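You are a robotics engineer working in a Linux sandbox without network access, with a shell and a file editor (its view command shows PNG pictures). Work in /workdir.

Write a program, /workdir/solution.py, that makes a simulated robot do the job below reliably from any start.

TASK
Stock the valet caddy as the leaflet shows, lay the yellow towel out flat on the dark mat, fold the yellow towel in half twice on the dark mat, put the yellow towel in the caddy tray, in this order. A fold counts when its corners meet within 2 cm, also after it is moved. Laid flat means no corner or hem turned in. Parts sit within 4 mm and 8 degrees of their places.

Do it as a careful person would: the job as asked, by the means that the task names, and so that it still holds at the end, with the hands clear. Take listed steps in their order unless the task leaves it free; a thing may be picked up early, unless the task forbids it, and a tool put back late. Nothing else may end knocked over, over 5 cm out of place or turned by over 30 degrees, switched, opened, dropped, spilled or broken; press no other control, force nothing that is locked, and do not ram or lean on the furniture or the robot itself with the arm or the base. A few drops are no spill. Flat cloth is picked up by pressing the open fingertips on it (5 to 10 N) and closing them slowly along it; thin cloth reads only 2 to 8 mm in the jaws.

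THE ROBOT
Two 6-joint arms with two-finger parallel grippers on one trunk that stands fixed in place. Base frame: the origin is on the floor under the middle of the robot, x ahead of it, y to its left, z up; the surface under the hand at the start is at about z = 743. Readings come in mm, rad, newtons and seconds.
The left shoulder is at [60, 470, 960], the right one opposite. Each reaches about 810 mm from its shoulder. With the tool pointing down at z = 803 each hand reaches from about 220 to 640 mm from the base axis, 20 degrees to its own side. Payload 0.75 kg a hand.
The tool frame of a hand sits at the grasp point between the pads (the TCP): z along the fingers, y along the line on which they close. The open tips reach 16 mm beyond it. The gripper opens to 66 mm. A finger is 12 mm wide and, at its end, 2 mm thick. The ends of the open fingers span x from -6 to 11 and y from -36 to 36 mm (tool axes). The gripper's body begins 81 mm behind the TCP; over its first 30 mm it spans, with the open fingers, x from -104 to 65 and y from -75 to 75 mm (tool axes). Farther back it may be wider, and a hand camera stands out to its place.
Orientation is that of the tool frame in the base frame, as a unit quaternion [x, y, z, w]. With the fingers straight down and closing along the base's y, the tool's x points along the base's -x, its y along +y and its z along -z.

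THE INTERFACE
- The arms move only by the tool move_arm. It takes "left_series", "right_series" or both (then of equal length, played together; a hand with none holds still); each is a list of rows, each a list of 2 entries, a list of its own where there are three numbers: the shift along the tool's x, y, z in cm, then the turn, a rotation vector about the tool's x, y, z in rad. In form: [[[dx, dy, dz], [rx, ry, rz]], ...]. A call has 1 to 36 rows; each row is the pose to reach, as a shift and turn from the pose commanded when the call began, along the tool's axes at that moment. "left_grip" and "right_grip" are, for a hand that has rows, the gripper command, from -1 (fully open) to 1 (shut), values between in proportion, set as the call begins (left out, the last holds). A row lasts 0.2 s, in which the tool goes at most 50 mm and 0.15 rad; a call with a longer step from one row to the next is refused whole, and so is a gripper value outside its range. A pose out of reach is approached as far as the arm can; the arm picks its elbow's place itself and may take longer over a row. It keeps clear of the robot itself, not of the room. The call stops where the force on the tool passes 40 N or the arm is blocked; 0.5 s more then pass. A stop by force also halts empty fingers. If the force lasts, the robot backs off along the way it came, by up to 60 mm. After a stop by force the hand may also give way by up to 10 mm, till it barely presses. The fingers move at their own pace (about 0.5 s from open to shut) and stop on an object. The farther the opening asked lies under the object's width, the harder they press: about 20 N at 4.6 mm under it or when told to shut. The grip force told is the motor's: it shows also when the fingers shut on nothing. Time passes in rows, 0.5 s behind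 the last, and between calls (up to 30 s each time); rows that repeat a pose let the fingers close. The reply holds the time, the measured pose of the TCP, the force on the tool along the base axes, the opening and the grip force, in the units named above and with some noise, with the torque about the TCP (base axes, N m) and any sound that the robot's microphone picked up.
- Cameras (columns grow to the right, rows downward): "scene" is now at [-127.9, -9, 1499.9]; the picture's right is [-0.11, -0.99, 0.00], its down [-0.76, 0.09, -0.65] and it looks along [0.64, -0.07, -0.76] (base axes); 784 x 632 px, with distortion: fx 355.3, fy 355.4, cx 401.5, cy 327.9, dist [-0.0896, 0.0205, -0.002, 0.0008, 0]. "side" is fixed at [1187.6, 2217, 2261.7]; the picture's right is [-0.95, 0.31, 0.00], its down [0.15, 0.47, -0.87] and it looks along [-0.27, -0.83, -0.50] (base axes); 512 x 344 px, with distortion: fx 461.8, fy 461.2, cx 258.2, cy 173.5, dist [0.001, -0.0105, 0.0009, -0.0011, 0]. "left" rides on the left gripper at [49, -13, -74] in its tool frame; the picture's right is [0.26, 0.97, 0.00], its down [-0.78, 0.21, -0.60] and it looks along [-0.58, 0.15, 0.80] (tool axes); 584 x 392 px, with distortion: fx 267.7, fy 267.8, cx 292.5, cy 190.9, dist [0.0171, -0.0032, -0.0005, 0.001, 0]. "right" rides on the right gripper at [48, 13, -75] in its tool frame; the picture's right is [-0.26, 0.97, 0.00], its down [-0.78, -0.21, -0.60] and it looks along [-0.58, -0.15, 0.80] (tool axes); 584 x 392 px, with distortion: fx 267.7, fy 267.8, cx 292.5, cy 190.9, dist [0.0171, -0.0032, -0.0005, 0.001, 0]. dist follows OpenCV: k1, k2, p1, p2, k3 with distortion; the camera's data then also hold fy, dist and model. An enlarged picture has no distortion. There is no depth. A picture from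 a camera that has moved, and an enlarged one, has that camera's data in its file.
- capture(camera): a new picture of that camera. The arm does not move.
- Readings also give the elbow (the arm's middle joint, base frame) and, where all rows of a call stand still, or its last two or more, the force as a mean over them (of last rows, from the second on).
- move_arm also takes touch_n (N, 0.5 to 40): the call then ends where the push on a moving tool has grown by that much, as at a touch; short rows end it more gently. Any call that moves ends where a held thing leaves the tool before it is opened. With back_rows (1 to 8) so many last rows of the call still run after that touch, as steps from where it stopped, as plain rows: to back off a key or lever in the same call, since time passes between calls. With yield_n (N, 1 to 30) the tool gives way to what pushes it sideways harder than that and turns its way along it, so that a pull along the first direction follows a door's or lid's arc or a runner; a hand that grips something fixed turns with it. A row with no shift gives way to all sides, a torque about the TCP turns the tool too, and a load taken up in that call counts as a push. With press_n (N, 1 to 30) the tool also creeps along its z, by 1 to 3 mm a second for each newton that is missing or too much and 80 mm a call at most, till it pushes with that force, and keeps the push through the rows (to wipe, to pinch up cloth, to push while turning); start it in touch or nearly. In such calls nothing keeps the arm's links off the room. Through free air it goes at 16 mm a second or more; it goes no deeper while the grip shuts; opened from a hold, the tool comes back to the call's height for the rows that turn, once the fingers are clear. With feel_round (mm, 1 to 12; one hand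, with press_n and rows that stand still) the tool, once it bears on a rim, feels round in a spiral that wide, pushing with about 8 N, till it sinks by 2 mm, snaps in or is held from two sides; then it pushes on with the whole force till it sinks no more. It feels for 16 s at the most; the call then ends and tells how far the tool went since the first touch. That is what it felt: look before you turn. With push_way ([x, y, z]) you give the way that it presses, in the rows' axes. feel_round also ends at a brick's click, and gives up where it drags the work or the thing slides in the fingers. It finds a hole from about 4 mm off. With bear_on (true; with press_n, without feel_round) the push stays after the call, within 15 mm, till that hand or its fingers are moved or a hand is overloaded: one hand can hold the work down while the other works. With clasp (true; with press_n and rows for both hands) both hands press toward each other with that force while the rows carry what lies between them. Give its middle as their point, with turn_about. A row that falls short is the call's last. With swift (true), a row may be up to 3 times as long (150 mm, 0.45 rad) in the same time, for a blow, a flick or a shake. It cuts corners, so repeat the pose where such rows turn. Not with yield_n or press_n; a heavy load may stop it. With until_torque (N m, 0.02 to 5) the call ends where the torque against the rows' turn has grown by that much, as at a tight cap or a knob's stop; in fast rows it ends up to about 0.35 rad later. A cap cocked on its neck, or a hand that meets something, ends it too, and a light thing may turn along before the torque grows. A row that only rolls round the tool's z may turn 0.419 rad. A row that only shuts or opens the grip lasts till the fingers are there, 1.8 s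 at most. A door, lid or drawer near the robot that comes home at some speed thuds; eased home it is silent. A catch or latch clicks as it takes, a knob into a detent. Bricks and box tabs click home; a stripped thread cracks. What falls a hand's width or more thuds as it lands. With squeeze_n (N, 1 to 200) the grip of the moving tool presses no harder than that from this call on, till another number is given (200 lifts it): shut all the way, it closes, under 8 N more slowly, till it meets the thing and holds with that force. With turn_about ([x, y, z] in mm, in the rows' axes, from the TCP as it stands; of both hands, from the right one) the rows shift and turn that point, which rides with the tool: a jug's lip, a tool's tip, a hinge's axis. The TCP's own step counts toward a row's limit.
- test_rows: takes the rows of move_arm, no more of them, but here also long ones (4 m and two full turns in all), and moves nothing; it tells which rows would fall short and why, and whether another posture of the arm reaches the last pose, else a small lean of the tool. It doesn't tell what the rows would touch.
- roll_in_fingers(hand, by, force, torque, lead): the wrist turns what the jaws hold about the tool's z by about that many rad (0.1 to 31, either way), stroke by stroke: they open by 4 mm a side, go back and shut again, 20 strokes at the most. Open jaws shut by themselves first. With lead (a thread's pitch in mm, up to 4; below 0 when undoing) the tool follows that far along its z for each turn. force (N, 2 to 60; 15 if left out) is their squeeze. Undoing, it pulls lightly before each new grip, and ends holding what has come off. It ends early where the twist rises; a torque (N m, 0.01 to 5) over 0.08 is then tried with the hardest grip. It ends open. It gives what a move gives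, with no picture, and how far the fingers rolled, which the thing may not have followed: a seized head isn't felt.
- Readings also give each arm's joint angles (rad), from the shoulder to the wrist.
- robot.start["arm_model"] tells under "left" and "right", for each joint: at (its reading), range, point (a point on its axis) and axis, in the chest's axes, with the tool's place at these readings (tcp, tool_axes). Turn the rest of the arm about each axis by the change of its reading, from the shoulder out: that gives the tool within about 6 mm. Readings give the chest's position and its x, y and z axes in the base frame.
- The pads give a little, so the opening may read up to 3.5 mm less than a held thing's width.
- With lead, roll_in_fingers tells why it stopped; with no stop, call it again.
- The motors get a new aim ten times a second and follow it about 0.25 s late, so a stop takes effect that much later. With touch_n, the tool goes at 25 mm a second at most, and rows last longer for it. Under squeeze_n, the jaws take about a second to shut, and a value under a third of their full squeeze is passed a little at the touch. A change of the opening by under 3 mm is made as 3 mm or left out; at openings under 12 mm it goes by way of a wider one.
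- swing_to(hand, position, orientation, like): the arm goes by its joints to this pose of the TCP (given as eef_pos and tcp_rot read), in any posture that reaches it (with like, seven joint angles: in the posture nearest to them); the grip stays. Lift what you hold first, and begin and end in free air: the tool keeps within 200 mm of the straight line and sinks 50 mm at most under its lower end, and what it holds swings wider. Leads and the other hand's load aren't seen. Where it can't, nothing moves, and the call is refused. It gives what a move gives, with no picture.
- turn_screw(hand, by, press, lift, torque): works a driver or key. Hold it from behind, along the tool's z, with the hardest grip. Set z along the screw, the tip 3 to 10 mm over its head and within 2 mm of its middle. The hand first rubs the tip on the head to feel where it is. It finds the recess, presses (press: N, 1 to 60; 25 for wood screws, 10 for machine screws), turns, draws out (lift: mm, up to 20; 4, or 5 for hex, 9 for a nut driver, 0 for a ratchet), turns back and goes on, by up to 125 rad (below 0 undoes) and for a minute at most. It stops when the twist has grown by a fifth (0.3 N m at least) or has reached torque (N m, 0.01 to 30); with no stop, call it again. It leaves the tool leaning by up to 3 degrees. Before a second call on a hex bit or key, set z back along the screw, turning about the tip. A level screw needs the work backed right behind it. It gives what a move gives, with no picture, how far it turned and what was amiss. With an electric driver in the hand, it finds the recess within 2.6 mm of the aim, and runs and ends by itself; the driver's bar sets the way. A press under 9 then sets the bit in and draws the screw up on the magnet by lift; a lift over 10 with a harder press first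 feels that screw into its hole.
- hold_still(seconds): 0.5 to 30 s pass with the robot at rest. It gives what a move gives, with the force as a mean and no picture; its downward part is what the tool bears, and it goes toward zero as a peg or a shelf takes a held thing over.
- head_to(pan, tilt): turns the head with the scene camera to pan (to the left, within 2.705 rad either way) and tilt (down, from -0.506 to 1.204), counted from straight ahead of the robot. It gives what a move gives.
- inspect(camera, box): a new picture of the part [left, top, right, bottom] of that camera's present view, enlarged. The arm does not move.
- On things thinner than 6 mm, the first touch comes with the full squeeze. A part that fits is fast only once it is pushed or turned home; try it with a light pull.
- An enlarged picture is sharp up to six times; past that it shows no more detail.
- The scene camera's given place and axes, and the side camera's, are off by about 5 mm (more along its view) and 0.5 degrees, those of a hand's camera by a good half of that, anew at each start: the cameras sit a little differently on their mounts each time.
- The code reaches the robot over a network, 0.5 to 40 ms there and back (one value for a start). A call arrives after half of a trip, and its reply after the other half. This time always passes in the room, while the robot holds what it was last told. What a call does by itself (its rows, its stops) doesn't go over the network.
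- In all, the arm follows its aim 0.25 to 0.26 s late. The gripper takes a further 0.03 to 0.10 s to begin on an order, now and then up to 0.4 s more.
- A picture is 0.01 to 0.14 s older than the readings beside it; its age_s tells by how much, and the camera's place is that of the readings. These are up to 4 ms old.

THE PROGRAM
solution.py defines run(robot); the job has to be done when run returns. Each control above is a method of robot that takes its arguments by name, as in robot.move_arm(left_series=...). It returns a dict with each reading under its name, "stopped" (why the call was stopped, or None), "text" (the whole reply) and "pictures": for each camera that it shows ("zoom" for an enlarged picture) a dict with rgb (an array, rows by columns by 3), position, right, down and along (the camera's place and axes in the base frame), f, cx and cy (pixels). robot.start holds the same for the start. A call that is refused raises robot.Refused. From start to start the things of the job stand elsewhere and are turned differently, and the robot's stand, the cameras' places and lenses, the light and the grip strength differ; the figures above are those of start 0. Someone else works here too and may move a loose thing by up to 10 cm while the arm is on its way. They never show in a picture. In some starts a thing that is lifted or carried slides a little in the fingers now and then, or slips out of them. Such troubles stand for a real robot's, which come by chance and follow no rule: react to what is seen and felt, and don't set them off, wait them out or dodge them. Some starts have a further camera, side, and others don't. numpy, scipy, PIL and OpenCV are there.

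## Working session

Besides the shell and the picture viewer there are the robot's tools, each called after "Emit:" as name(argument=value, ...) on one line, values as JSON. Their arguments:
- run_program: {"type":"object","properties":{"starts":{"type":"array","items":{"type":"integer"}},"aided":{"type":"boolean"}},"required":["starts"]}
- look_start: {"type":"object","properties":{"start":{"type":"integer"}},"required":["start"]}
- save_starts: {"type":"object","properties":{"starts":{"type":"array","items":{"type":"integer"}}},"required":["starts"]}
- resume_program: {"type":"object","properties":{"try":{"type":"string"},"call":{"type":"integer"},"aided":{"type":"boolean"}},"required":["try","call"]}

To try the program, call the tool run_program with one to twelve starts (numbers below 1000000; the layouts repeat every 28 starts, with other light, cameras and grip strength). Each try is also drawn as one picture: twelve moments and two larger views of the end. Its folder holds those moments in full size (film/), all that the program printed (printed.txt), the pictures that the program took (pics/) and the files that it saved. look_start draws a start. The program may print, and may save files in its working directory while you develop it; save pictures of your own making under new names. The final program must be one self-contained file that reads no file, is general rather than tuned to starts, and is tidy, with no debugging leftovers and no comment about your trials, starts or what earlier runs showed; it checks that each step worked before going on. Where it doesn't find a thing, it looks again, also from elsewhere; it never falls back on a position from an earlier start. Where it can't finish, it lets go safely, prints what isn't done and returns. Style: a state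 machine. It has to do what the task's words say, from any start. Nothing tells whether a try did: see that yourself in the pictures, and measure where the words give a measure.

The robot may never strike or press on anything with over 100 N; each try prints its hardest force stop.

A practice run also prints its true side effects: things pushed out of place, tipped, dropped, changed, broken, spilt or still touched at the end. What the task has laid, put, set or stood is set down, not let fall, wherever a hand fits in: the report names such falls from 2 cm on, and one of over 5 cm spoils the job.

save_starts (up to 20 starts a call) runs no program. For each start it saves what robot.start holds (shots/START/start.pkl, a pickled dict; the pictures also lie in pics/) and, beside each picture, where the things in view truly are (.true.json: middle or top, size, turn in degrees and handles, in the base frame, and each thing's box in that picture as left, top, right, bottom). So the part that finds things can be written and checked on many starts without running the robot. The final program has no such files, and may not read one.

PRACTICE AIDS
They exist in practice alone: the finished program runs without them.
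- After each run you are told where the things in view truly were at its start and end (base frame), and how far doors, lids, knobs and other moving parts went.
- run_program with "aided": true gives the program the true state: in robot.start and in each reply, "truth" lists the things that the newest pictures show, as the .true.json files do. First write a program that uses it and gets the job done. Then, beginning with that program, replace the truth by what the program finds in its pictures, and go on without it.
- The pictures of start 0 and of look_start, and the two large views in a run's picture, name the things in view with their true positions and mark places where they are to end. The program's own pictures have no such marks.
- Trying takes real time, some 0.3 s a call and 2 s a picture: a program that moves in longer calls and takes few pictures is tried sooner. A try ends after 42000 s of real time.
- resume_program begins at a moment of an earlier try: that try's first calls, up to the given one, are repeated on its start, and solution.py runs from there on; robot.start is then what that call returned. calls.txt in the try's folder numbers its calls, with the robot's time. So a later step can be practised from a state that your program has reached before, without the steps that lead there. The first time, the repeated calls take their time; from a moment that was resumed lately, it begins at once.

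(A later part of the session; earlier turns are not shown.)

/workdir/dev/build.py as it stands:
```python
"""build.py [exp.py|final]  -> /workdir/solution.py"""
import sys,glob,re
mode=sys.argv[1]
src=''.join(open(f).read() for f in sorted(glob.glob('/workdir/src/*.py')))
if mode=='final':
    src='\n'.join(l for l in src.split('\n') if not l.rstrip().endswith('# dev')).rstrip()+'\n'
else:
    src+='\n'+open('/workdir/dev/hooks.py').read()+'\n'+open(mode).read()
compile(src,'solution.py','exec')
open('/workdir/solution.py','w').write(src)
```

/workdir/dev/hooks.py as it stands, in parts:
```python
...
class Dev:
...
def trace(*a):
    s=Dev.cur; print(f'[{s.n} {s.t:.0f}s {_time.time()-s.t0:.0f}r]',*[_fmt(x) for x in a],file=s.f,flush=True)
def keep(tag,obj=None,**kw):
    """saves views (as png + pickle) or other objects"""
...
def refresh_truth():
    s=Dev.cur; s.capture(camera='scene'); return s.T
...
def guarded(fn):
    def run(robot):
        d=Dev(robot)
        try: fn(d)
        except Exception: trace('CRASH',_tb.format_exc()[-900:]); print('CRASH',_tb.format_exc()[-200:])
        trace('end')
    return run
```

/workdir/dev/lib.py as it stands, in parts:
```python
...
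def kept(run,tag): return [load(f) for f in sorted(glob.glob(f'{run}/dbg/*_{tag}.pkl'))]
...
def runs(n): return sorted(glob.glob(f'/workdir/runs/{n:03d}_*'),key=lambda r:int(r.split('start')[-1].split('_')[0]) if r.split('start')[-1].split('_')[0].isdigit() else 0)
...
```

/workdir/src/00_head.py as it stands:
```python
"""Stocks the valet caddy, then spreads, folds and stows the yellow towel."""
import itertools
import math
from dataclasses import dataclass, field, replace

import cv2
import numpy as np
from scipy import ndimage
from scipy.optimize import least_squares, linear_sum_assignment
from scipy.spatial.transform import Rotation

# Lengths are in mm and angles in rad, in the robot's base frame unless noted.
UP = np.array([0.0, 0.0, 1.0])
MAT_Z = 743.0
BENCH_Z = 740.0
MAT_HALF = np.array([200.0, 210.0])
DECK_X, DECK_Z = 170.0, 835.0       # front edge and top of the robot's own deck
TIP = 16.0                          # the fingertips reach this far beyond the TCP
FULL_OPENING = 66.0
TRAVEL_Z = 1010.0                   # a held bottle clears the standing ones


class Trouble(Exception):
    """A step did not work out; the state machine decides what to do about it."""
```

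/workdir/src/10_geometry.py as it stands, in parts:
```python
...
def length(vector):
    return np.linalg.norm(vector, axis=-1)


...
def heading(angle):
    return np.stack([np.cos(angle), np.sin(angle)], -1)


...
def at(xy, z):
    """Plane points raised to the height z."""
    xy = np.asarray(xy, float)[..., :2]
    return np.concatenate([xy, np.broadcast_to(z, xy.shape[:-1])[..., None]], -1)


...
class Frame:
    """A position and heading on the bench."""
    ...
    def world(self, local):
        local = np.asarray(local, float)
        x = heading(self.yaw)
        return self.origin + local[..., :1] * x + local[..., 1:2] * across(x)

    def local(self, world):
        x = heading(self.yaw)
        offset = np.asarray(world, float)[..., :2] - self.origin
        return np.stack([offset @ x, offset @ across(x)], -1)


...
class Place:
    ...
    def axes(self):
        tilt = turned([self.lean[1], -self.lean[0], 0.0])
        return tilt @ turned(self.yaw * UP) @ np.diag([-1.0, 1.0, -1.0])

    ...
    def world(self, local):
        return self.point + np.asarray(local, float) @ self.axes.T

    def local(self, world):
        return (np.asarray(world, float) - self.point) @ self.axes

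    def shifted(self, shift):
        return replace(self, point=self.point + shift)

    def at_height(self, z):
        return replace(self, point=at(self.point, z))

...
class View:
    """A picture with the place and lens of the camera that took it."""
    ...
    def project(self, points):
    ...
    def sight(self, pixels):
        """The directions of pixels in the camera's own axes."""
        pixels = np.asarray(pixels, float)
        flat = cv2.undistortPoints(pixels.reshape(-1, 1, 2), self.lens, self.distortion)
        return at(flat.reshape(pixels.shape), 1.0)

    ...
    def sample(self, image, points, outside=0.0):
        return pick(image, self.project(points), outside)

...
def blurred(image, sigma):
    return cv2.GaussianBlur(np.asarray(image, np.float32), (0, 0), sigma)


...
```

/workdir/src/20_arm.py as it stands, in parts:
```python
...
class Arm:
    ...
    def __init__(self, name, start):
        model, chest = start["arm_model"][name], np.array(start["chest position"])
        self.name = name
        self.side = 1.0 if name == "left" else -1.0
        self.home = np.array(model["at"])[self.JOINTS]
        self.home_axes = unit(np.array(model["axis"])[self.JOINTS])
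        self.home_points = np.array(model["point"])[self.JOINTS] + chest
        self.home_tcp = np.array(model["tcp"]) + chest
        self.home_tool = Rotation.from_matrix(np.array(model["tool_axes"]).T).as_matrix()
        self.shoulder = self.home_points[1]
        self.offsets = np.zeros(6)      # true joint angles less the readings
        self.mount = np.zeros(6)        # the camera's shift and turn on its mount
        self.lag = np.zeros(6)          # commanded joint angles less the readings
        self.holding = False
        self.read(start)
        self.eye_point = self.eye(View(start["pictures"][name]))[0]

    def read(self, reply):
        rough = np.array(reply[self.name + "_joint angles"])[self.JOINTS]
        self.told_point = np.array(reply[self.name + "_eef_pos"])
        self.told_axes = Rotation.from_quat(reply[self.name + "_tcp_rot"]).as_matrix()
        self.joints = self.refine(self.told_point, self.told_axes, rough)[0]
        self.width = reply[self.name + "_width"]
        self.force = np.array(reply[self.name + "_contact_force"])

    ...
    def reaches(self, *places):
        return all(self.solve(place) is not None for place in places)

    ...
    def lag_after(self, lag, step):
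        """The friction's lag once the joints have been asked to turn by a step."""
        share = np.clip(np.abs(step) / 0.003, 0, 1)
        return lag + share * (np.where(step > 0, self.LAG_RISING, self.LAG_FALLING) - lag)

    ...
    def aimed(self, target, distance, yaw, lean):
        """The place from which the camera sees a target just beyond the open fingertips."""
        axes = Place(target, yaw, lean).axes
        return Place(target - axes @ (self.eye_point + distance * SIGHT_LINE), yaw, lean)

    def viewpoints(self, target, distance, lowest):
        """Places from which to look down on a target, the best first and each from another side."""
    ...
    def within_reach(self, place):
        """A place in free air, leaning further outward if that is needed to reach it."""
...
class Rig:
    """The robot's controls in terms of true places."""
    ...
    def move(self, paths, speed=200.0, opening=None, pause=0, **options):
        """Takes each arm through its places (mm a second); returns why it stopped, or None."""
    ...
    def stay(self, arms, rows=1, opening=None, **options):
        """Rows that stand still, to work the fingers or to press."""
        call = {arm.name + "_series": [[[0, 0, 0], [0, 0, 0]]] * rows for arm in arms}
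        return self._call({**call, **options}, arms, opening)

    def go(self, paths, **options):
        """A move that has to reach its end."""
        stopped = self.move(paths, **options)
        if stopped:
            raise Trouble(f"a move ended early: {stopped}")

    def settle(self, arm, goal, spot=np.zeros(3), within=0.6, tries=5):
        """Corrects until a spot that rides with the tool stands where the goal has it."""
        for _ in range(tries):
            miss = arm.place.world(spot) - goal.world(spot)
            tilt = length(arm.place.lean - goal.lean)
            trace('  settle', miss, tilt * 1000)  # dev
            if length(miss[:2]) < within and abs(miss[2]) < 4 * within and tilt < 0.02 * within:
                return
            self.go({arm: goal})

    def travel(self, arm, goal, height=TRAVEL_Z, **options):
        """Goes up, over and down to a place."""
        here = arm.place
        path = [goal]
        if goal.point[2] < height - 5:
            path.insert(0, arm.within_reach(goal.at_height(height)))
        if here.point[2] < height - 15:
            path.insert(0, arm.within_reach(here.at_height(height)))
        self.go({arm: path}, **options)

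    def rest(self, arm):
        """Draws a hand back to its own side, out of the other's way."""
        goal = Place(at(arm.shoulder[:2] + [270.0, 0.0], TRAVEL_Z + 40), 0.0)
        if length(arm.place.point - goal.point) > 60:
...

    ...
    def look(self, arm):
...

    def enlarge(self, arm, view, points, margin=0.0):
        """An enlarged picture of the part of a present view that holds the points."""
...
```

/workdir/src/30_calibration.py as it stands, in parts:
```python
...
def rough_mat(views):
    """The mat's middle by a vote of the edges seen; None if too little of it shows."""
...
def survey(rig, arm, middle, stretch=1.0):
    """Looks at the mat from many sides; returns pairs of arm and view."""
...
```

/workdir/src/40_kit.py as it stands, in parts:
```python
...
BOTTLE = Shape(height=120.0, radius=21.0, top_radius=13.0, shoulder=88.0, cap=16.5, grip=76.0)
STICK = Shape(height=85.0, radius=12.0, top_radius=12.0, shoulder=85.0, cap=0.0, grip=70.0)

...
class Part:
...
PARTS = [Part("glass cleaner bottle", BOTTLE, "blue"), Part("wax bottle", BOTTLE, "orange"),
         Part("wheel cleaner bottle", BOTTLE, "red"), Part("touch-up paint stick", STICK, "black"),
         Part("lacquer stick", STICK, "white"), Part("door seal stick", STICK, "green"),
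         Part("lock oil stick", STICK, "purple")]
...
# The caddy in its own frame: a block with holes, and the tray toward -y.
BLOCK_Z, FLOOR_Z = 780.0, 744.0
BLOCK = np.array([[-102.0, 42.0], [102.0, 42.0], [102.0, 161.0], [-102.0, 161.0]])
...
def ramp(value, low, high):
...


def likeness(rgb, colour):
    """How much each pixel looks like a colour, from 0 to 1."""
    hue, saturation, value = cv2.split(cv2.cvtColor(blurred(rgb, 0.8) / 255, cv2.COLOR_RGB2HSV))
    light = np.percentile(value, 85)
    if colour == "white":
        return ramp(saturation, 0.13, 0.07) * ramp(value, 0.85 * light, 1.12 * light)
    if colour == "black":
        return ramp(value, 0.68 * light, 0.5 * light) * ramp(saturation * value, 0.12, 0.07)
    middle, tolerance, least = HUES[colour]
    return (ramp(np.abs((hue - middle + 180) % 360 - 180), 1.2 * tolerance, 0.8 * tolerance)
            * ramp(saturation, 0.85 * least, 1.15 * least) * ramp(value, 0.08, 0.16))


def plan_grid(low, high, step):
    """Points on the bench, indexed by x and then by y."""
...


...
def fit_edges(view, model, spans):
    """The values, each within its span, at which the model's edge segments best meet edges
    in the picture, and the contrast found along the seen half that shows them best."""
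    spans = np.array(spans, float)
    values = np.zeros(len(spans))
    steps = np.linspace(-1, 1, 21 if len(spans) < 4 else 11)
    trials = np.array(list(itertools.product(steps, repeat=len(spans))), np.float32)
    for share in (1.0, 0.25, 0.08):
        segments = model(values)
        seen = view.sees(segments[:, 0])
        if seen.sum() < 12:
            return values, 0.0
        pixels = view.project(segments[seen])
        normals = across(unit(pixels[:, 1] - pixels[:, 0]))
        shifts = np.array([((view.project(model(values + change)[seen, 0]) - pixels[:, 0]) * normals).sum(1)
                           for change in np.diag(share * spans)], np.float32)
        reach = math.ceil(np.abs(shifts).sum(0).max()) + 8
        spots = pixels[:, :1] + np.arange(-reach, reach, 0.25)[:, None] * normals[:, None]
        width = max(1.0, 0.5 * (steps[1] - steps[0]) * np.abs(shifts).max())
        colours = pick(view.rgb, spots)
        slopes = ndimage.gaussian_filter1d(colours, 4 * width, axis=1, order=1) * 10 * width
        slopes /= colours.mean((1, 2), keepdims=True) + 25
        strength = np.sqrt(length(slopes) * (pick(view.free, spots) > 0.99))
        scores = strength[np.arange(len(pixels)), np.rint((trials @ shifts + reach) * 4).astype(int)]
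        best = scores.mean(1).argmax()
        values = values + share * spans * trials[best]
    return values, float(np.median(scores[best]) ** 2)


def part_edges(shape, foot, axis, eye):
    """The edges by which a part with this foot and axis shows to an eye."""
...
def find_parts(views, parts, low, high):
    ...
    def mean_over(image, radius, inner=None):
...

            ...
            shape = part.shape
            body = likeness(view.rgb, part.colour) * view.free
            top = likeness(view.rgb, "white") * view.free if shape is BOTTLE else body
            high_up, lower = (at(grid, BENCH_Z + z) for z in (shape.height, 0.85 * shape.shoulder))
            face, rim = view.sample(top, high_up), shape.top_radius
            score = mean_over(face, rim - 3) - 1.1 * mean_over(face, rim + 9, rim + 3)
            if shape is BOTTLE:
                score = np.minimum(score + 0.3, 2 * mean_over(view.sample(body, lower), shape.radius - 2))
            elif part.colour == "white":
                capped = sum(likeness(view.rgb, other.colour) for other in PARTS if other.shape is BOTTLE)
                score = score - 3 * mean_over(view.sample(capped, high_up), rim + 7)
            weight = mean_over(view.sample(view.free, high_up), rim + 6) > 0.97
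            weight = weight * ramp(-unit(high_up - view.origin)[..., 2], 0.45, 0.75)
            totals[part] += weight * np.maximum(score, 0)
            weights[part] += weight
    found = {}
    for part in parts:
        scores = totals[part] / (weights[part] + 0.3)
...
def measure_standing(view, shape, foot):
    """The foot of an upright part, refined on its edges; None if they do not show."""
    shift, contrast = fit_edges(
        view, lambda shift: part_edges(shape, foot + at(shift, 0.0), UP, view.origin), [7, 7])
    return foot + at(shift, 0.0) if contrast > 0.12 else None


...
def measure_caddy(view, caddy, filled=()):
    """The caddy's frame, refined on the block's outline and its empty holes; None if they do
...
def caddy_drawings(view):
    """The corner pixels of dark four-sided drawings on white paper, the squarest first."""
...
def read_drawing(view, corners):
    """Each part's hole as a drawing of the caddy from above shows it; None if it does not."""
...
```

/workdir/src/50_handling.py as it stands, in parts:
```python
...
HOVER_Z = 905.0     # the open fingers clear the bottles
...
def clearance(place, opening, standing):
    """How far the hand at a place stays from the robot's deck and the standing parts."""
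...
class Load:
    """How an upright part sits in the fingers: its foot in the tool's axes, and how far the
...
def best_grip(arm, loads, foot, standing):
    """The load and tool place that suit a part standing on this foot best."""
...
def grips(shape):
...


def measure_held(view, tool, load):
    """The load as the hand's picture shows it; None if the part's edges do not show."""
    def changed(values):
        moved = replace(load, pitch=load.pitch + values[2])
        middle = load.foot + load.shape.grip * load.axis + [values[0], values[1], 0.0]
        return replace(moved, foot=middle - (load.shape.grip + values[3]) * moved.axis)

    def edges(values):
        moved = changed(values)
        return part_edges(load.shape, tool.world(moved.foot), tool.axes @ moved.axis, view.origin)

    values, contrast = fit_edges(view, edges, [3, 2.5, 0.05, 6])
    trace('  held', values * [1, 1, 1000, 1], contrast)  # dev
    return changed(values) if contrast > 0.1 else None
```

View /workdir/view/a.png

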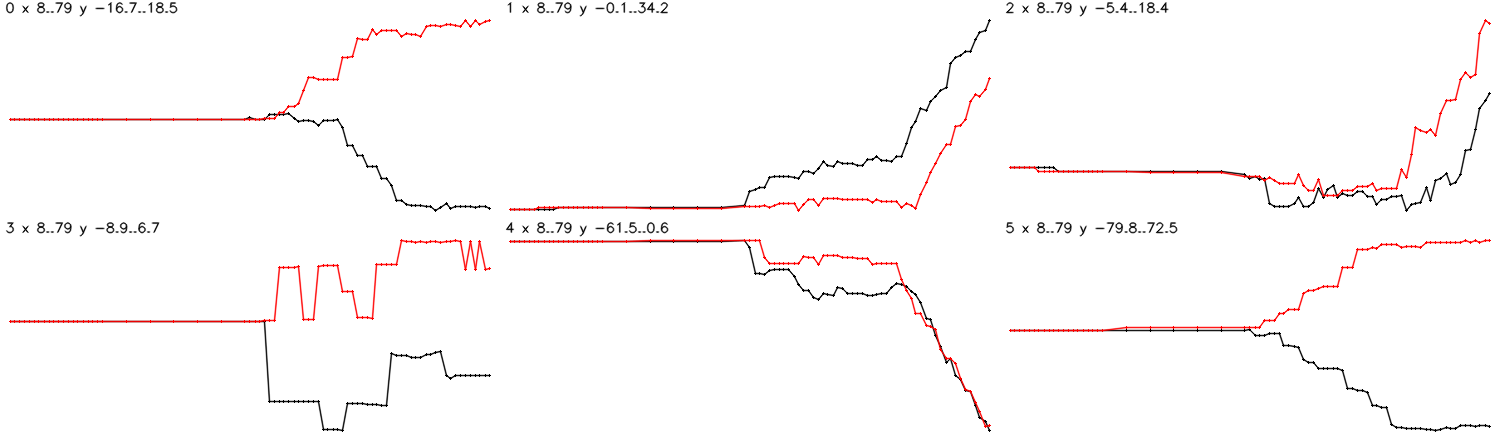

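```bash
cd /workdir; python3 - <<'E'
p='src/20_arm.py'; s=open(p).read()
a=s.index('    def settle(self'); b=s.index('    def travel(self')
s=s[:a]+'''    def settle(self, arm, goal, spot=np.zeros(3), within=1.0, tries=3):
        """Corrects sideways until a spot that rides with the tool stands where the goal has it."""
        for _ in range(tries):
            here = arm.place
            miss = (goal.world(spot) - here.world(spot))[:2]
            trace('  settle', miss, here.point[2] - goal.point[2], length(here.lean - goal.lean) * 1000)  # dev
            if length(miss) < within:
                return
            self.go({arm: here.shifted(at(0.8 * miss, -0.7))}, pause=3)

'''+s[b:]
s=s.replace('''        return lag + share * (np.where(step > 0, self.LAG_RISING, self.LAG_FALLING) - lag)''','''        falling = self.LAG_FALLING.copy()
        falling[1] *= length(self.told_point[:2] - self.shoulder[:2]) / 330
        return lag + share * (np.where(step > 0, self.LAG_RISING, falling) - lag)''')
s=s.replace("        self.holding = False\n","        self.load = None                # the part that the fingers hold\n")
open(p,'w').write(s)

p='src/40_kit.py'; s=open(p).read()
s=s.replace("grip=70.0","grip=65.0").replace("BLOCK_Z, FLOOR_Z = 780.0, 744.0","BLOCK_Z, HOLE_Z, TRAY_Z = 780.0, 748.0, 744.0")
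s=s.replace('''        best = scores.mean(1).argmax()
''','''        best = (scores.mean(1) - 0.01 * ((values / spans + share * trials) ** 2).sum(1)).argmax()
''').replace("return values, float(np.median(scores[best]) ** 2)","return values, float(scores[best].mean() ** 2)").replace("and the contrast found along the seen half that shows them best.","and the contrast along them there.")
s=s.replace('''        return ramp(value, 0.68 * light, 0.5 * light) * ramp(saturation * value, 0.12, 0.07)''','''        return ramp(value / (blurred(value, 20) + 0.03), 0.85, 0.55) * ramp(saturation * value, 0.1, 0.06)''')
s=s.replace('''            elif part.colour == "white":
''','''            elif part.colour == "black":
                column = [view.sample(body, at(grid, BENCH_Z + z)) for z in (12, 52, 68)]
                flank = sum(mean_over(face, rim - 4) - 0.8 * mean_over(face, rim + 12, rim + 4)
                            for face in column) / len(column)
                score = flank + 0.3 * score
            elif part.colour == "white":
''')
open(p,'w').write(s)

p='src/50_handling.py'; s=open(p).read()
a=s.index('def measure_held')
s=s[:a]+'''def measure_held(view, tool, load):
    """The load as the hand's picture shows it, however it has slid or tipped in the fingers;
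    None if the part's edges do not show."""
    def changed(values, slide):
        foot = load.foot - (slide + values[3]) * load.axis + [values[0], values[2], 0.0]
        return replace(load, foot=foot, pitch=load.pitch + (values[0] - values[1]) / load.shape.height)

    def edges(moved):
        return part_edges(load.shape, tool.world(moved.foot), tool.axes @ moved.axis, view.origin)

    fits = [(*fit_edges(view, lambda values: edges(changed(values, slide)), [6, 3, 2, 3.5]), slide)
            for slide in (0, 6, -6, 12, 18, 24, 30)]
    values, contrast, slide = max(fits, key=lambda fit: fit[1] * (1 - 0.004 * abs(fit[2])))
    trace('  held', values, slide, contrast, [fit[1] for fit in fits])  # dev
    return changed(values, slide) if contrast > 0.1 else None


def check_load(rig, arm):
    """Makes sure that the part is still in the fingers, and takes in how it sits there."""
    if abs(arm.width - 2 * arm.load.shape.radius) > 7:
        arm.load = None
        raise Trouble("a part is not in the fingers")
    view = rig.look(arm)
    keep('held', view, tool=arm.place, load=(arm.load.foot, arm.load.pitch, arm.load.shape.height))  # dev
    arm.load = measure_held(view, arm.place, arm.load) or arm.load
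    return view


def pick_up(rig, arm, part, foot, loads, standing):
    """Takes an upright part, after a close look for it, and lifts it a little."""
    for _ in range(3):
        load, place = best_grip(arm, loads, foot, standing)
        hover = arm.within_reach(place.at_height(HOVER_Z))
        rig.travel(arm, hover, height=HOVER_Z + 30, opening=load.opening, pause=2)
        view = rig.look(arm)
        xy, sure = find_parts([view], [part], foot[:2] - 110, foot[:2] + 110)[part]
        keep('hover', view, part=part.name, foot=foot)  # dev
        seen = measure_standing(view, part.shape, at(xy, foot[2])) if sure > 0.35 else None
        trace(part.colour, 'seen', sure, xy - foot[:2], None if seen is None else seen - foot)  # dev
        if seen is None:
            break
        moved, foot = length(seen - foot), seen
        if moved < 15:
            return grasp(rig, arm, load, foot, place.yaw)
    raise Trouble(f"the {part.name} is not where it was")


def grasp(rig, arm, load, foot, yaw):
    place = load.place(foot, yaw)
    above = place.at_height(foot[2] + load.shape.height + TIP + 10)
    rig.go({arm: above}, speed=80, pause=3)
    rig.settle(arm, above, within=2.0)
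    if rig.move({arm: place}, touch_n=14, pause=2) and arm.place.point[2] > place.point[2] + 8:
        rig.go({arm: above}, speed=80)
        raise Trouble("the fingers met something on the way down")
    rig.settle(arm, place, within=2.0, tries=2)
    rig.stay([arm], 3, opening=0.0)
    up = UP @ arm.place.axes
    arm.load = Load(load.shape, arm.place.local(foot) * [1, 0, 1], math.atan2(-up[0], -up[2]))
    trace('  shut', arm.width, arm.place.local(foot), up * 1000)  # dev
    rig.move({arm: arm.load.place(foot + 25 * UP, yaw)}, speed=80, pause=1)
    check_load(rig, arm)


def carry(rig, arm, foot, yaw, standing, lowest=BENCH_Z + 25):
    """Brings the held part's foot to a point, as low as the standing parts allow."""
    load, here = arm.load, arm.place
    start = here.world(load.foot)
    shares = np.linspace(0, 1, 40)
    track = start + shares[:, None] * (foot - start)
    level = max(lowest, start[2], foot[2])
    for level in np.arange(level, BENCH_Z + 165, 15):
        places = [load.place(at(point, level), here.yaw + share * (yaw - here.yaw))
                  for point, share in zip(track, shares)]
        if (all(clearance(place, arm.width, standing) > 25 for place in places)
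                and np.all(track[:, 0] > DECK_X + load.shape.radius + 20)
                and all(level > other[2] + shape.height + 22
                        or length(track[:, :2] - other[:2]).min() > shape.radius + load.shape.radius + 25
                        for shape, other in standing)):
            break
    path = [arm.within_reach(load.place(at(start, level), here.yaw)),
            arm.within_reach(load.place(at(foot, level), yaw)), load.place(foot, yaw)]
    trace('  carry at', level)  # dev
    for goal, speed in zip(path, (100, 180, 80)):
        if length(goal.point - arm.place.point) > 6 or goal is path[-1]:
            stopped = rig.move({arm: goal}, speed=speed, pause=2)
            if arm.width < 2 * load.shape.radius - 7:
                arm.load = None
                raise Trouble("a part slipped out of the fingers")
            if stopped:
                raise Trouble(f"a carry ended early: {stopped}")


def release(rig, arm):
    """Opens a little and draws the fingers straight up off the part."""
    load, arm.load = arm.load, None
    rig.stay([arm], 3, opening=load.opening - 2)
    here = arm.place
    rise = here.world(load.foot)[2] + load.shape.height + TIP + 15 - here.point[2]
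    rig.go({arm: here.shifted(0.4 * rise * UP)}, speed=50)
    rig.go({arm: arm.within_reach(here.shifted(rise * UP))}, speed=100)
    rig.go({arm: arm.within_reach(here.at_height(HOVER_Z + 30))})


def set_down(rig, arm, spot, standing):
    """Stands the held part on a spot and lets go; returns its foot."""
    yaw = best_grip(arm, [arm.load], spot, standing)[1].yaw
    carry(rig, arm, spot + 30 * UP, yaw, standing)
    check_load(rig, arm)
    rig.go({arm: arm.load.place(spot + 10 * UP, yaw)}, speed=50, pause=1)
    for _ in range(3):
        rig.move({arm: arm.load.place(spot - 3 * UP, yaw)}, touch_n=12, pause=2)
        foot = arm.place.world(arm.load.foot)
        trace('  set', foot - spot, arm.force)  # dev
        if foot[2] < spot[2] + 3:
            break
    release(rig, arm)
    return at(foot, spot[2])


def sink_into(rig, arm, hole, yaw):
    """Lowers the held part into a hole; tells whether it went in and down to the bottom."""
    load, rim = arm.load, at(hole, BLOCK_Z)
    for height in (12, 6):
        rig.go({arm: load.place(rim + height * UP, yaw)}, speed=40, pause=3)
    rig.settle(arm, load.place(rim + 6 * UP, yaw), load.foot, within=0.8, tries=4)
    here = arm.place
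    stopped = rig.move({arm: here.shifted(rim - 9 * UP - here.world(load.foot))}, touch_n=14, pause=2)
    trace('  enter', bool(stopped), arm.place.world(load.foot) - rim, arm.force)  # dev
    if arm.place.world(load.foot)[2] > BLOCK_Z - 4.5:
        return False
    for _ in range(3):
        stopped = rig.move({arm: load.place(at(hole, HOLE_Z), yaw)}, touch_n=14, pause=2)
        trace('  sink', bool(stopped), arm.place.world(load.foot) - rim, arm.force)  # dev
        if arm.place.world(load.foot)[2] < HOLE_Z + 6:
            return True
    return False


'''
s=s.replace("""    hover = arm.within_reach(place.at_height(HOVER_Z))""","""    hover = arm.within_reach(place.at_height(HOVER_Z))""")
open(p,'w').write(s)
p='src/00_head.py'; s=open(p).read()
s=s.replace("from dataclasses import dataclass, field, replace\n","from collections import Counter\nfrom dataclasses import dataclass, field, replace\nfrom enum import Enum, auto\n")
open(p,'w').write(s)
E
cat > src/80_stock.py <<'E'
# ---------------------------------------------------------------- the job

class State(Enum):
    CALIBRATE = auto()
    READ_LEAFLET = auto()
    FIND_CADDY = auto()
    FIND_PARTS = auto()
    NEXT_PART = auto()
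    HAND_OVER = auto()
    SEAT_PART = auto()
    CHECK_STOCK = auto()
    DRAW_TOWEL = auto()
    DONE = auto()


class Stocking:
    """The states that find the bench's things and stock the caddy."""

    def __init__(self, robot):
        self.rig = Rig(robot)
        self.first_views = [View(picture) for name, picture in robot.start["pictures"].items() if name != "side"]
        self.failures = Counter()
        self.mat = self.caddy = self.layout = self.part = None
        self.feet = {}          # where the parts stand that are not yet in the caddy
        self.seated = []

    def standing(self, but=None):
        loose = [(part.shape, foot) for part, foot in self.feet.items() if part is not but]
        return loose + [(part.shape, self.seat_of(part)) for part in self.seated]

    def seat_of(self, part):
        return at(self.caddy.world(self.layout[part]), HOLE_Z)

    def level_at(self, xy):
        return MAT_Z if np.all(np.abs(self.mat.local(xy)) < MAT_HALF) else BENCH_Z

    def looks(self, arm, targets, distance, turn=0):
        """Views down on some points; each further turn takes them from another side."""
        views = []
        for target in targets:
            places = arm.viewpoints(target, distance, HOVER_Z + 40)
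            if places:
                self.rig.travel(arm, places[turn % len(places)], height=HOVER_Z + 40,
                                opening=FULL_OPENING, pause=2)
                views.append(self.rig.look(arm))
        return views

    def calibrate(self):
        rig, turn = self.rig, self.failures[State.CALIBRATE]
        mat = self.mat or rough_mat(self.first_views)
        middle = mat.origin if mat else rig.left.shoulder[:2] * [1, 0] + [400.0, 0.0]
        for arm in rig.arms:
            rig.rest(arm)
        shots = [shot for arm in rig.arms for shot in survey(rig, arm, middle, 1 - 0.06 * turn)]
        self.mat = rough_mat([view for _, view in shots])
        if self.mat is None:
            raise Trouble("the mat is not to be seen")
        self.mat, misfit = calibrate(rig, self.mat, shots)
        trace('cal', self.mat.origin, self.mat.yaw * 1000, misfit)  # dev
        keep('cal', dict(mat=self.mat, L=(rig.left.offsets, rig.left.mount), R=(rig.right.offsets, rig.right.mount)))  # dev
        if misfit > 0.6:
            raise Trouble("the pictures of the mat do not agree")
        return State.READ_LEAFLET

    def read_leaflet(self):
        rig, arm, turn = self.rig, self.rig.right, self.failures[State.READ_LEAFLET]
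        for sideways in (-200, -80, -320, 40, 160):
            target = at(self.mat.world([MAT_HALF[0] + 90, sideways - 30 * turn]), 850.0 - 20 * turn)
            place = arm.aimed(target, 400, 0.0, np.array([0.7 - 0.1 * turn, 0.0]))
            if not arm.reaches(place):
                continue
            rig.go({arm: place}, opening=FULL_OPENING, pause=2)
            view = rig.look(arm)
            keep('leaf', view)  # dev
            for corners in caddy_drawings(view)[:3]:
                close = rig.enlarge(arm, view, view.origin + 400 * view.sight(corners) @ view.axes.T, 8)
                keep('leafz', close)  # dev
                for outline in caddy_drawings(close)[:2]:
                    self.layout = read_drawing(close, outline)
                    if self.layout:
                        trace('leaflet', sideways, [self.layout[part][0] for part in PARTS])  # dev
                        return State.FIND_CADDY
        raise Trouble("the leaflet could not be read")

    def locate_caddy(self, turn=0):
        arm, views = self.rig.right, []
        around = self.caddy.origin if self.caddy else self.mat.world([0.0, -2 * MAT_HALF[1]])
        for shift in ([0, 0], [0, -150], [120, 0], [-100, 0], [0, 150]):
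            views += self.looks(arm, [at(around + shift, BLOCK_Z)], 420, turn)
            caddy, sure = find_caddy(views, around - 250, around + 250)
            trace('caddy', sure, caddy and caddy.origin)  # dev
            if sure > 0.45:
                for view in self.looks(arm, [at(caddy.world(BLOCK.mean(0)), BLOCK_Z)], 330, turn):
                    views.append(view)
                    caddy = find_caddy([view], caddy.origin - 30, caddy.origin + 30)[0] or caddy
                    caddy = measure_caddy(view, caddy, [self.layout[part] for part in self.seated])
                    if caddy:
                        self.caddy = caddy
                        return view
        raise Trouble("the caddy is not to be seen")

    def find_caddy(self):
        self.locate_caddy(self.failures[State.FIND_CADDY])
        self.rig.rest(self.rig.right)
        return State.FIND_PARTS

    def find_parts(self):
        rig, turn = self.rig, sum(self.failures.values())
        wanted = [part for part in PARTS if part not in self.seated]
        low, high = self.mat.world([-MAT_HALF[0] - 10, -450]), self.mat.world([MAT_HALF[0], 560])
        views = []
        for arm, rows in ((rig.left, (480, 330)), (rig.left, (150, 0)), (rig.right, (-150, -350))):
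            rig.rest(rig.other(arm))
            spots = [[-130, rows[1]], [-130, rows[0]], [20, rows[0]], [20, rows[1]]]
            views += self.looks(arm, at(self.mat.world(spots), 800.0), 360, turn)
            found = find_parts(views, wanted, low, high)
            keep('items', views)  # dev
            trace('parts', *[(part.colour, xy, sure) for part, (xy, sure) in found.items()])  # dev
            self.feet = {part: at(xy, self.level_at(xy)) for part, (xy, sure) in found.items() if sure > 0.45}
            if len(self.feet) == len(wanted):
                return State.NEXT_PART
        raise Trouble("not all parts are to be seen")

    def next_part(self):
        if not self.feet:
            return State.CHECK_STOCK
        middle = self.handover_spot()
        self.part = min(self.feet, key=lambda part: (part.shape is STICK, length(self.feet[part] - middle)))
        near = length(self.feet[self.part][:2] - self.rig.right.shoulder[:2]) < 570
        return State.SEAT_PART if near else State.HAND_OVER

    def handover_spot(self, part=None):
        """A free spot on the mat, as near to both shoulders as may be."""
        spots = self.mat.world(plan_grid(30 - MAT_HALF, MAT_HALF - 29, 10.0).reshape(-1, 2))
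        cost = np.max([length(spots - arm.shoulder[:2]) for arm in self.rig.arms], 0)
        cost += 2 * np.maximum(DECK_X + 110 - spots[:, 0], 0)
        for _, foot in self.standing(but=part) if part else []:
            cost += 3 * np.maximum(90 - length(spots - foot[:2]), 0)
        return at(spots[cost.argmin()], MAT_Z)

    def hand_over(self):
        rig, part = self.rig, self.part
        standing = self.standing(but=part)
        rig.rest(rig.right)
        pick_up(rig, rig.left, part, self.feet[part], grips(part.shape), standing)
        self.feet[part] = set_down(rig, rig.left, self.handover_spot(part), standing)
        return State.SEAT_PART

    def seat_part(self):
        rig, arm, part = self.rig, self.rig.right, self.part
        rig.rest(rig.left)
        standing = self.standing(but=part)
        load = best_grip(arm, grips(part.shape), self.seat_of(part), standing)[0]
        pick_up(rig, arm, part, self.feet[part], [load], standing)
        yaw = best_grip(arm, [arm.load], self.seat_of(part), standing)[1].yaw
        carry(rig, arm, at(self.seat_of(part), BLOCK_Z + 30), yaw, standing)
        for nudge in [np.zeros(2)] * 2 + [1.5 * heading(angle) for angle in (0, 2.1, 4.2, 1.0, 3.1, 5.2)]:
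            view = check_load(rig, arm)
            caddy = measure_caddy(view, self.caddy, [self.layout[other] for other in self.seated + [part]])
            if caddy is None:
                raise Trouble("the caddy is not where it was")
            trace('  caddy moved', caddy.origin - self.caddy.origin, (caddy.yaw - self.caddy.yaw) * 1000)  # dev
            self.caddy = caddy
            if sink_into(rig, arm, self.seat_of(part)[:2] + nudge, yaw):
                release(rig, arm)
                del self.feet[part]
                self.seated.append(part)
                report(part)  # dev
                return State.NEXT_PART
            rig.go({arm: arm.load.place(at(self.seat_of(part), BLOCK_Z + 25), yaw)}, speed=50, pause=2)
        raise Trouble(f"the {part.name} does not go into its hole")

    def check_stock(self):
        view = self.locate_caddy(self.failures[State.CHECK_STOCK])
        keep('stock', view)  # dev
        self.rig.rest(self.rig.right)
        return State.DRAW_TOWEL

    def let_go(self):
        """Stands a held part on the mat and raises both hands."""
        for arm in self.rig.arms:
            if arm.load:
                self.feet[self.part] = set_down(self.rig, arm, self.handover_spot(self.part),
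                                                self.standing(but=self.part))


E
cat >> dev/hooks.py <<'E'
def report(part):
    if not Dev.cur.T: return
    T=refresh_truth(); t=T['valet caddy']; F=Frame(np.array(t['centre'][:2]),math.radians(t['yaw']))
    trace('RESULT',part.colour,F.local(T[part.name]['centre']),T[part.name]['centre'][2],T[part.name]['tilt'],t['centre'])
E
cat > exp/e4.py <<'E'
def main(robot):
    job=Stocking(robot); state=State.CALIBRATE
    while state is not State.DRAW_TOWEL:
        try: trace('==',state.name); state=getattr(job,state.name.lower())()
        except Trouble as t:
            trace('TROUBLE',t); print(state.name,str(t)[:60]); job.failures[state]+=1
            if sum(job.failures.values())>3: return
            job.let_go()
            if state in(State.HAND_OVER,State.SEAT_PART): state=State.FIND_CADDY
run=guarded(main)
E
python3 dev/build.py exp/e4.py; cat > dev/t_black.py <<'E'
from lib import *
for r in runs(11)+runs(12)+runs(13):
  for k in kept(r,'items'):
    T=k['truth']; m=np.array(T['dark mat']['top'][:2]); p=PARTS[3]
    xy,s=find_parts(k['obj'],[p],m+[-210,-450],m+[200,560])[p]; print(r[-10:],xy-T[p.name]['centre'][:2],round(s,2))
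for r in runs(13):
  for k in kept(r,'hover'):
    T=k['truth']; c=np.array(T[p.name]['centre'][:2]); v=k['obj']
    if length(v.origin[:2]-c)<90:
        xy,s=find_parts([v],[p],c-110,c+110)[p]; print('hover',c,xy-c,round(s,2))
E
cd dev; python3 t_black.py
```

```text
011_start0 [-3.  7.] 0.6
011_start1 [-3.  7.] 0.66
011_start2 [2. 5.] 0.69
011_start3 [-3.  0.] 0.64
012_start3 [3. 3.] 0.9
012_start4 [-1. -4.] 0.83
012_start6 [1. 7.] 0.77
013_start3 [3. 3.] 0.87
013_start5 [-6.  0.] 0.76
013_start8 [-1.  1.] 0.82
hover [288. 331.] [  57. -117.] 0.26
hover [394. 265.] [ 90. 129.] 0.27
hover [394. 265.] [-150. -138.] 0.29
hover [394. 265.] [-3.  3.] 0.8
hover [324.   0.] [-12. -12.] 0.58
hover [411. 451.] [ 45. -99.] 0.27
hover [411. 451.] [-3.  3.] 0.71
hover [297.  -5.] [-12.  -9.] 0.72
```

```bash
cd /workdir; sed -i 's/UP, view.origin), \[7, 7\])/UP, view.origin), [18, 18])/' src/40_kit.py; cat > dev/t_black.py <<'E'
from lib import *
for r in runs(13):
  o=[]
  for k in kept(r,'hover'):
    T=k['truth']; v=k['obj']
    p=min(PARTS,key=lambda p:length(v.project(at(T[p.name]['centre'],T[p.name]['foot_top_z'][1]))-[292,100])); c=np.array(T[p.name]['centre'][:2]); z=T[p.name]['foot_top_z'][0]
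    xy,s=find_parts([v],[p],c-110,c+110)[p]; f=measure_standing(v,p.shape,at(xy,z)); o.append(f'{p.colour} {s:.2f} {None if f is None else np.round(f[:2]-c,1)}')
  print(' | '.join(o))
E
cd dev; python3 t_black.py; cd ..; python3 dev/build.py exp/e4.py
```

```text
blue 0.83 [ 3.3 -0.1] | blue 0.86 [ 2.7 -0.3] | orange 0.90 [3.5 0. ] | orange 0.87 [ 3.2 -0.9] | red 0.75 [2.3 0.6] | red 0.87 [ 2.8 -1.2]
blue 0.69 [-4.6  1. ] | blue 0.32 [-5.1 -0.3] | orange 0.86 [-5.1  0.5] | orange 0.85 [-5.4  0. ] | red 0.78 [-4.6  0.7] | red 0.32 [-5.4 -0.8] | black 0.80 [-5.   0.1] | black 0.58 [-11.5  -8.9]
blue 0.85 [-4.5  0.3] | blue 0.79 [-5.1 -0.9] | orange 0.78 [-4.6  0.9] | orange 0.85 [-4.6 -1.3] | red 0.74 [-4.7  1. ] | red 0.82 [-5.4 -1.2] | black 0.71 [-4.9  1.2] | black 0.72 [-4.2 -1. ]
```

Emit:
run_program(starts=[5,3,8,11,12,13], aided=true)

```text
start 5: the program ran to its end; ended at 232 s after 121 calls; force stops 0; side effects: none; picture: runs/016_start5/film.png
truly, at the start (base frame, mm): valet caddy middle [531.0, -583.0, 760.0], turned -31.0 degrees; glass cleaner bottle middle [467.0, 308.0, 800.0], turned -119.0 degrees; wax bottle middle [324.0, 342.0, 800.0], turned -11.0 degrees; wheel cleaner bottle middle [360.0, 181.0, 800.0], turned 109.0 degrees; touch-up paint stick middle [394.0, 265.0, 782.0], turned -8.0 degrees; lacquer stick middle [330.0, 115.0, 782.0], turned 87.0 degrees; door seal stick middle [343.0, 266.0, 782.0], turned 169.0 degrees; lock oil stick middle [389.0, 118.0, 782.0], turned 159.0 degrees; yellow towel middle [602.0, 248.0, 759.0], its own corners [[578.0, 275.0, 741.0], [691.0, 199.0, 759.0], [647.0, 211.0, 779.0], [491.0, 319.0, 748.0]], 28% lying open; dark mat top [485.0, -160.0, 743.0], turned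 -90.0 degrees; caddy tray top [501.0, -634.0, 744.0], turned -31.0 degrees
truly, at the end (base frame, mm): valet caddy middle [531.0, -583.0, 760.0], turned -31.0 degrees; glass cleaner bottle middle [467.0, 308.0, 800.0], turned -119.0 degrees; wax bottle middle [324.0, 342.0, 800.0], turned -11.0 degrees; wheel cleaner bottle middle [314.0, -2.0, 803.0], turned 113.0 degrees; touch-up paint stick middle [394.0, 265.0, 782.0], turned -8.0 degrees; lacquer stick middle [330.0, 115.0, 782.0], turned 87.0 degrees; door seal stick middle [343.0, 266.0, 782.0], turned 169.0 degrees; lock oil stick middle [389.0, 118.0, 782.0], turned 159.0 degrees; yellow towel middle [602.0, 248.0, 759.0], its own corners [[578.0, 275.0, 741.0], [691.0, 199.0, 759.0], [647.0, 211.0, 779.0], [491.0, 319.0, 748.0]], 28% lying open; dark mat top [485.0, -160.0, 743.0], turned -90.0 degrees; caddy tray top [501.0, -634.0, 744.0], turned -31.0 degrees
SEAT_PART the wheel cleaner bottle is not where it was
SEAT_PART the wheel cleaner bottle is not where it was
SEAT_PART the wheel cleaner bottle is not where it was
SEAT_PART the wheel cleaner bottle is not where it was

start 3: the program ran to its end; ended at 460 s after 288 calls; force stops 0; side effects: none; picture: runs/016_start3/film.png
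truly, at the start (base frame, mm): valet caddy middle [388.0, -419.0, 760.0], turned -96.0 degrees; glass cleaner bottle middle [223.0, 265.0, 800.0], turned 141.0 degrees; wax bottle middle [310.0, 257.0, 800.0], turned -130.0 degrees; wheel cleaner bottle middle [218.0, 481.0, 800.0], turned -55.0 degrees; touch-up paint stick middle [288.0, 331.0, 782.0], turned -143.0 degrees; lacquer stick middle [192.0, 346.0, 782.0], turned 170.0 degrees; door seal stick middle [320.0, 520.0, 782.0], turned -83.0 degrees; lock oil stick middle [383.0, 431.0, 782.0], turned 105.0 degrees; yellow towel middle [491.0, 307.0, 760.0], its own corners [[504.0, 342.0, 741.0], [582.0, 278.0, 774.0], [580.0, 320.0, 769.0], [343.0, 269.0, 742.0]], 28% lying open; dark mat top [385.0, -10.0, 743.0], turned -90.0 degrees; caddy tray top [329.0, -413.0, 744.0], turned -96.0 degrees
truly, at the end (base frame, mm): valet caddy middle [388.0, -419.0, 760.0], turned -96.0 degrees; glass cleaner bottle middle [521.0, -363.0, 808.0], turned -37.0 degrees; wax bottle middle [514.0, -432.0, 808.0], turned 146.0 degrees; wheel cleaner bottle middle [507.0, -499.0, 808.0], turned -133.0 degrees; touch-up paint stick middle [464.0, -349.0, 790.0], turned 108.0 degrees; lacquer stick middle [192.0, 346.0, 782.0], turned 170.0 degrees; door seal stick middle [320.0, 520.0, 782.0], turned -83.0 degrees; lock oil stick middle [383.0, 431.0, 782.0], turned 105.0 degrees; yellow towel middle [491.0, 307.0, 760.0], its own corners [[504.0, 342.0, 741.0], [582.0, 278.0, 774.0], [580.0, 320.0, 769.0], [343.0, 269.0, 742.0]], 28% lying open; dark mat top [385.0, -10.0, 743.0], turned -90.0 degrees; caddy tray top [329.0, -413.0, 744.0], turned -96.0 degrees
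HAND_OVER the fingers met something on the way down
HAND_OVER the fingers met something on the way down
HAND_OVER the fingers met something on the way down
HAND_OVER the fingers met something on the way down

start 8: the program ran to its end; ended at 678 s after 451 calls; force stops 0; side effects: none; picture: runs/016_start8/film.png
truly, at the start (base frame, mm): valet caddy middle [418.0, -484.0, 760.0], turned 16.0 degrees; glass cleaner bottle middle [352.0, 355.0, 800.0], turned -101.0 degrees; wax bottle middle [267.0, 320.0, 800.0], turned 60.0 degrees; wheel cleaner bottle middle [342.0, 247.0, 800.0], turned -127.0 degrees; touch-up paint stick middle [411.0, 451.0, 782.0], turned -54.0 degrees; lacquer stick middle [260.0, 202.0, 782.0], turned -94.0 degrees; door seal stick middle [275.0, 434.0, 782.0], turned -127.0 degrees; lock oil stick middle [251.0, 258.0, 782.0], turned -72.0 degrees; yellow towel middle [545.0, 288.0, 758.0], its own corners [[516.0, 324.0, 747.0], [651.0, 238.0, 764.0], [570.0, 306.0, 780.0], [425.0, 338.0, 741.0]], 27% lying open; dark mat top [435.0, -60.0, 743.0], turned -90.0 degrees; caddy tray top [434.0, -541.0, 744.0], turned 16.0 degrees
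truly, at the end (base frame, mm): valet caddy middle [418.0, -484.0, 760.0], turned 16.0 degrees; glass cleaner bottle middle [317.0, -381.0, 808.0], turned 172.0 degrees; wax bottle middle [382.0, -361.0, 808.0], turned -87.0 degrees; wheel cleaner bottle middle [448.0, -343.0, 808.0], turned 127.0 degrees; touch-up paint stick middle [326.0, -439.0, 790.0], turned -121.0 degrees; lacquer stick middle [374.0, -426.0, 790.0], turned -51.0 degrees; door seal stick middle [424.0, -412.0, 790.0], turned 49.0 degrees; lock oil stick middle [473.0, -398.0, 790.0], turned -56.0 degrees; yellow towel middle [545.0, 288.0, 758.0], its own corners [[516.0, 324.0, 747.0], [651.0, 238.0, 764.0], [570.0, 306.0, 780.0], [425.0, 338.0, 741.0]], 27% lying open; dark mat top [435.0, -60.0, 743.0], turned -90.0 degrees; caddy tray top [434.0, -541.0, 744.0], turned 16.0 degrees
SEAT_PART the wheel cleaner bottle does not go into its hole

start 11: the program ran to its end; ended at 629 s after 408 calls; force stops 0; side effects: none; picture: runs/016_start11/film.png
truly, at the start (base frame, mm): valet caddy middle [420.0, -424.0, 760.0], turned 2.0 degrees; glass cleaner bottle middle [310.0, 481.0, 800.0], turned 83.0 degrees; wax bottle middle [337.0, 301.0, 800.0], turned -98.0 degrees; wheel cleaner bottle middle [327.0, 362.0, 800.0], turned -5.0 degrees; touch-up paint stick middle [391.0, 547.0, 782.0], turned -110.0 degrees; lacquer stick middle [249.0, 292.0, 782.0], turned 141.0 degrees; door seal stick middle [284.0, 423.0, 782.0], turned -159.0 degrees; lock oil stick middle [241.0, 368.0, 782.0], turned 156.0 degrees; yellow towel middle [559.0, 409.0, 760.0], its own corners [[542.0, 449.0, 748.0], [644.0, 395.0, 741.0], [564.0, 388.0, 791.0], [449.0, 488.0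, 741.0]], 27% lying open; dark mat top [435.0, 40.0, 743.0], turned -90.0 degrees; caddy tray top [422.0, -483.0, 744.0], turned 2.0 degrees; valet leaflet middle [743.0, -206.0, 873.0], turned -106.0 degrees
truly, at the end (base frame, mm): valet caddy middle [420.0, -424.0, 760.0], turned 2.0 degrees; glass cleaner bottle middle [347.0, -299.0, 808.0], turned -56.0 degrees; wax bottle middle [416.0, -296.0, 808.0], turned -144.0 degrees; wheel cleaner bottle middle [484.0, -293.0, 808.0], turned 44.0 degrees; touch-up paint stick middle [380.0, -305.0, 792.0], turned -13.0 degrees; lacquer stick middle [392.0, -357.0, 790.0], turned 147.0 degrees; door seal stick middle [444.0, -355.0, 790.0], turned 174.0 degrees; lock oil stick middle [493.0, -353.0, 790.0], turned 116.0 degrees; yellow towel middle [559.0, 409.0, 760.0], its own corners [[542.0, 449.0, 748.0], [644.0, 395.0, 741.0], [564.0, 388.0, 791.0], [449.0, 488.0, 741.0]], 27% lying open; dark mat top [435.0, 40.0, 743.0], turned -90.0 degrees; caddy tray top [422.0, -483.0, 744.0], turned 2.0 degrees

start 12: the program ran to its end; ended at 247 s after 138 calls; force stops 0; side effects: none; picture: runs/016_start12/film.png
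truly, at the start (base frame, mm): valet caddy middle [402.0, -473.0, 760.0], turned -39.0 degrees; glass cleaner bottle middle [254.0, 250.0, 800.0], turned -56.0 degrees; wax bottle middle [371.0, 210.0, 800.0], turned -97.0 degrees; wheel cleaner bottle middle [263.0, 426.0, 800.0], turned 154.0 degrees; touch-up paint stick middle [235.0, 361.0, 782.0], turned 161.0 degrees; lacquer stick middle [261.0, 180.0, 782.0], turned 65.0 degrees; door seal stick middle [488.0, 434.0, 782.0], turned -55.0 degrees; lock oil stick middle [323.0, 308.0, 782.0], turned 12.0 degrees; yellow towel middle [526.0, 283.0, 758.0], its own corners [[506.0, 312.0, 742.0], [609.0, 226.0, 760.0], [596.0, 243.0, 778.0], [374.0, 334.0, 741.0]], 30% lying open; dark mat top [435.0, -60.0, 743.0], turned -90.0 degrees; caddy tray top [365.0, -519.0, 744.0], turned -39.0 degrees
truly, at the end (base frame, mm): valet caddy middle [402.0, -473.0, 760.0], turned -39.0 degrees; glass cleaner bottle middle [254.0, 250.0, 800.0], turned -56.0 degrees; wax bottle middle [371.0, 210.0, 800.0], turned -97.0 degrees; wheel cleaner bottle middle [263.0, 426.0, 800.0], turned 154.0 degrees; touch-up paint stick middle [235.0, 361.0, 782.0], turned 161.0 degrees; lacquer stick middle [261.0, 180.0, 782.0], turned 65.0 degrees; door seal stick middle [488.0, 434.0, 782.0], turned -55.0 degrees; lock oil stick middle [323.0, 308.0, 782.0], turned 12.0 degrees; yellow towel middle [526.0, 283.0, 758.0], its own corners [[506.0, 312.0, 742.0], [609.0, 226.0, 760.0], [596.0, 243.0, 778.0], [374.0, 334.0, 741.0]], 30% lying open; dark mat top [435.0, -60.0, 743.0], turned -90.0 degrees; caddy tray top [365.0, -519.0, 744.0], turned -39.0 degrees
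CALIBRATE the pictures of the mat do not agree
CALIBRATE the pictures of the mat do not agree
CALIBRATE the pictures of the mat do not agree
CALIBRATE the pictures of the mat do not agree

start 13: the program ran to its end; ended at 555 s after 353 calls; force stops 0; side effects: none; picture: runs/016_start13/film.png
truly, at the start (base frame, mm): valet caddy middle [350.0, -482.0, 760.0], turned 6.0 degrees; glass cleaner bottle middle [272.0, 342.0, 800.0], turned -94.0 degrees; wax bottle middle [360.0, 210.0, 800.0], turned 155.0 degrees; wheel cleaner bottle middle [410.0, 448.0, 800.0], turned 47.0 degrees; touch-up paint stick middle [240.0, 403.0, 782.0], turned 166.0 degrees; lacquer stick middle [335.0, 344.0, 782.0], turned -30.0 degrees; door seal stick middle [299.0, 216.0, 782.0], turned 44.0 degrees; lock oil stick middle [335.0, 411.0, 782.0], turned 80.0 degrees; yellow towel middle [571.0, 299.0, 755.0], its own corners [[570.0, 306.0, 741.0], [650.0, 271.0, 741.0], [536.0, 232.0, 763.0], [431.0, 387.0, 741.0]], 31% lying open; dark mat top [435.0, -60.0, 743.0], turned -90.0 degrees; caddy tray top [356.0, -541.0, 744.0], turned 6.0 degrees
truly, at the end (base frame, mm): valet caddy middle [350.0, -482.0, 760.0], turned 6.0 degrees; glass cleaner bottle middle [268.0, -362.0, 808.0], turned -179.0 degrees; wax bottle middle [337.0, -355.0, 808.0], turned 83.0 degrees; wheel cleaner bottle middle [403.0, -349.0, 808.0], turned 76.0 degrees; touch-up paint stick middle [267.0, -422.0, 790.0], turned 108.0 degrees; lacquer stick middle [318.0, -418.0, 790.0], turned -33.0 degrees; door seal stick middle [367.0, -411.0, 790.0], turned 55.0 degrees; lock oil stick middle [418.0, -406.0, 790.0], turned 108.0 degrees; yellow towel middle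 [571.0, 299.0, 755.0], its own corners [[570.0, 306.0, 741.0], [650.0, 271.0, 741.0], [536.0, 232.0, 763.0], [431.0, 387.0, 741.0]], 31% lying open; dark mat top [435.0, -60.0, 743.0], turned -90.0 degrees; caddy tray top [356.0, -541.0, 744.0], turned 6.0 degrees
```

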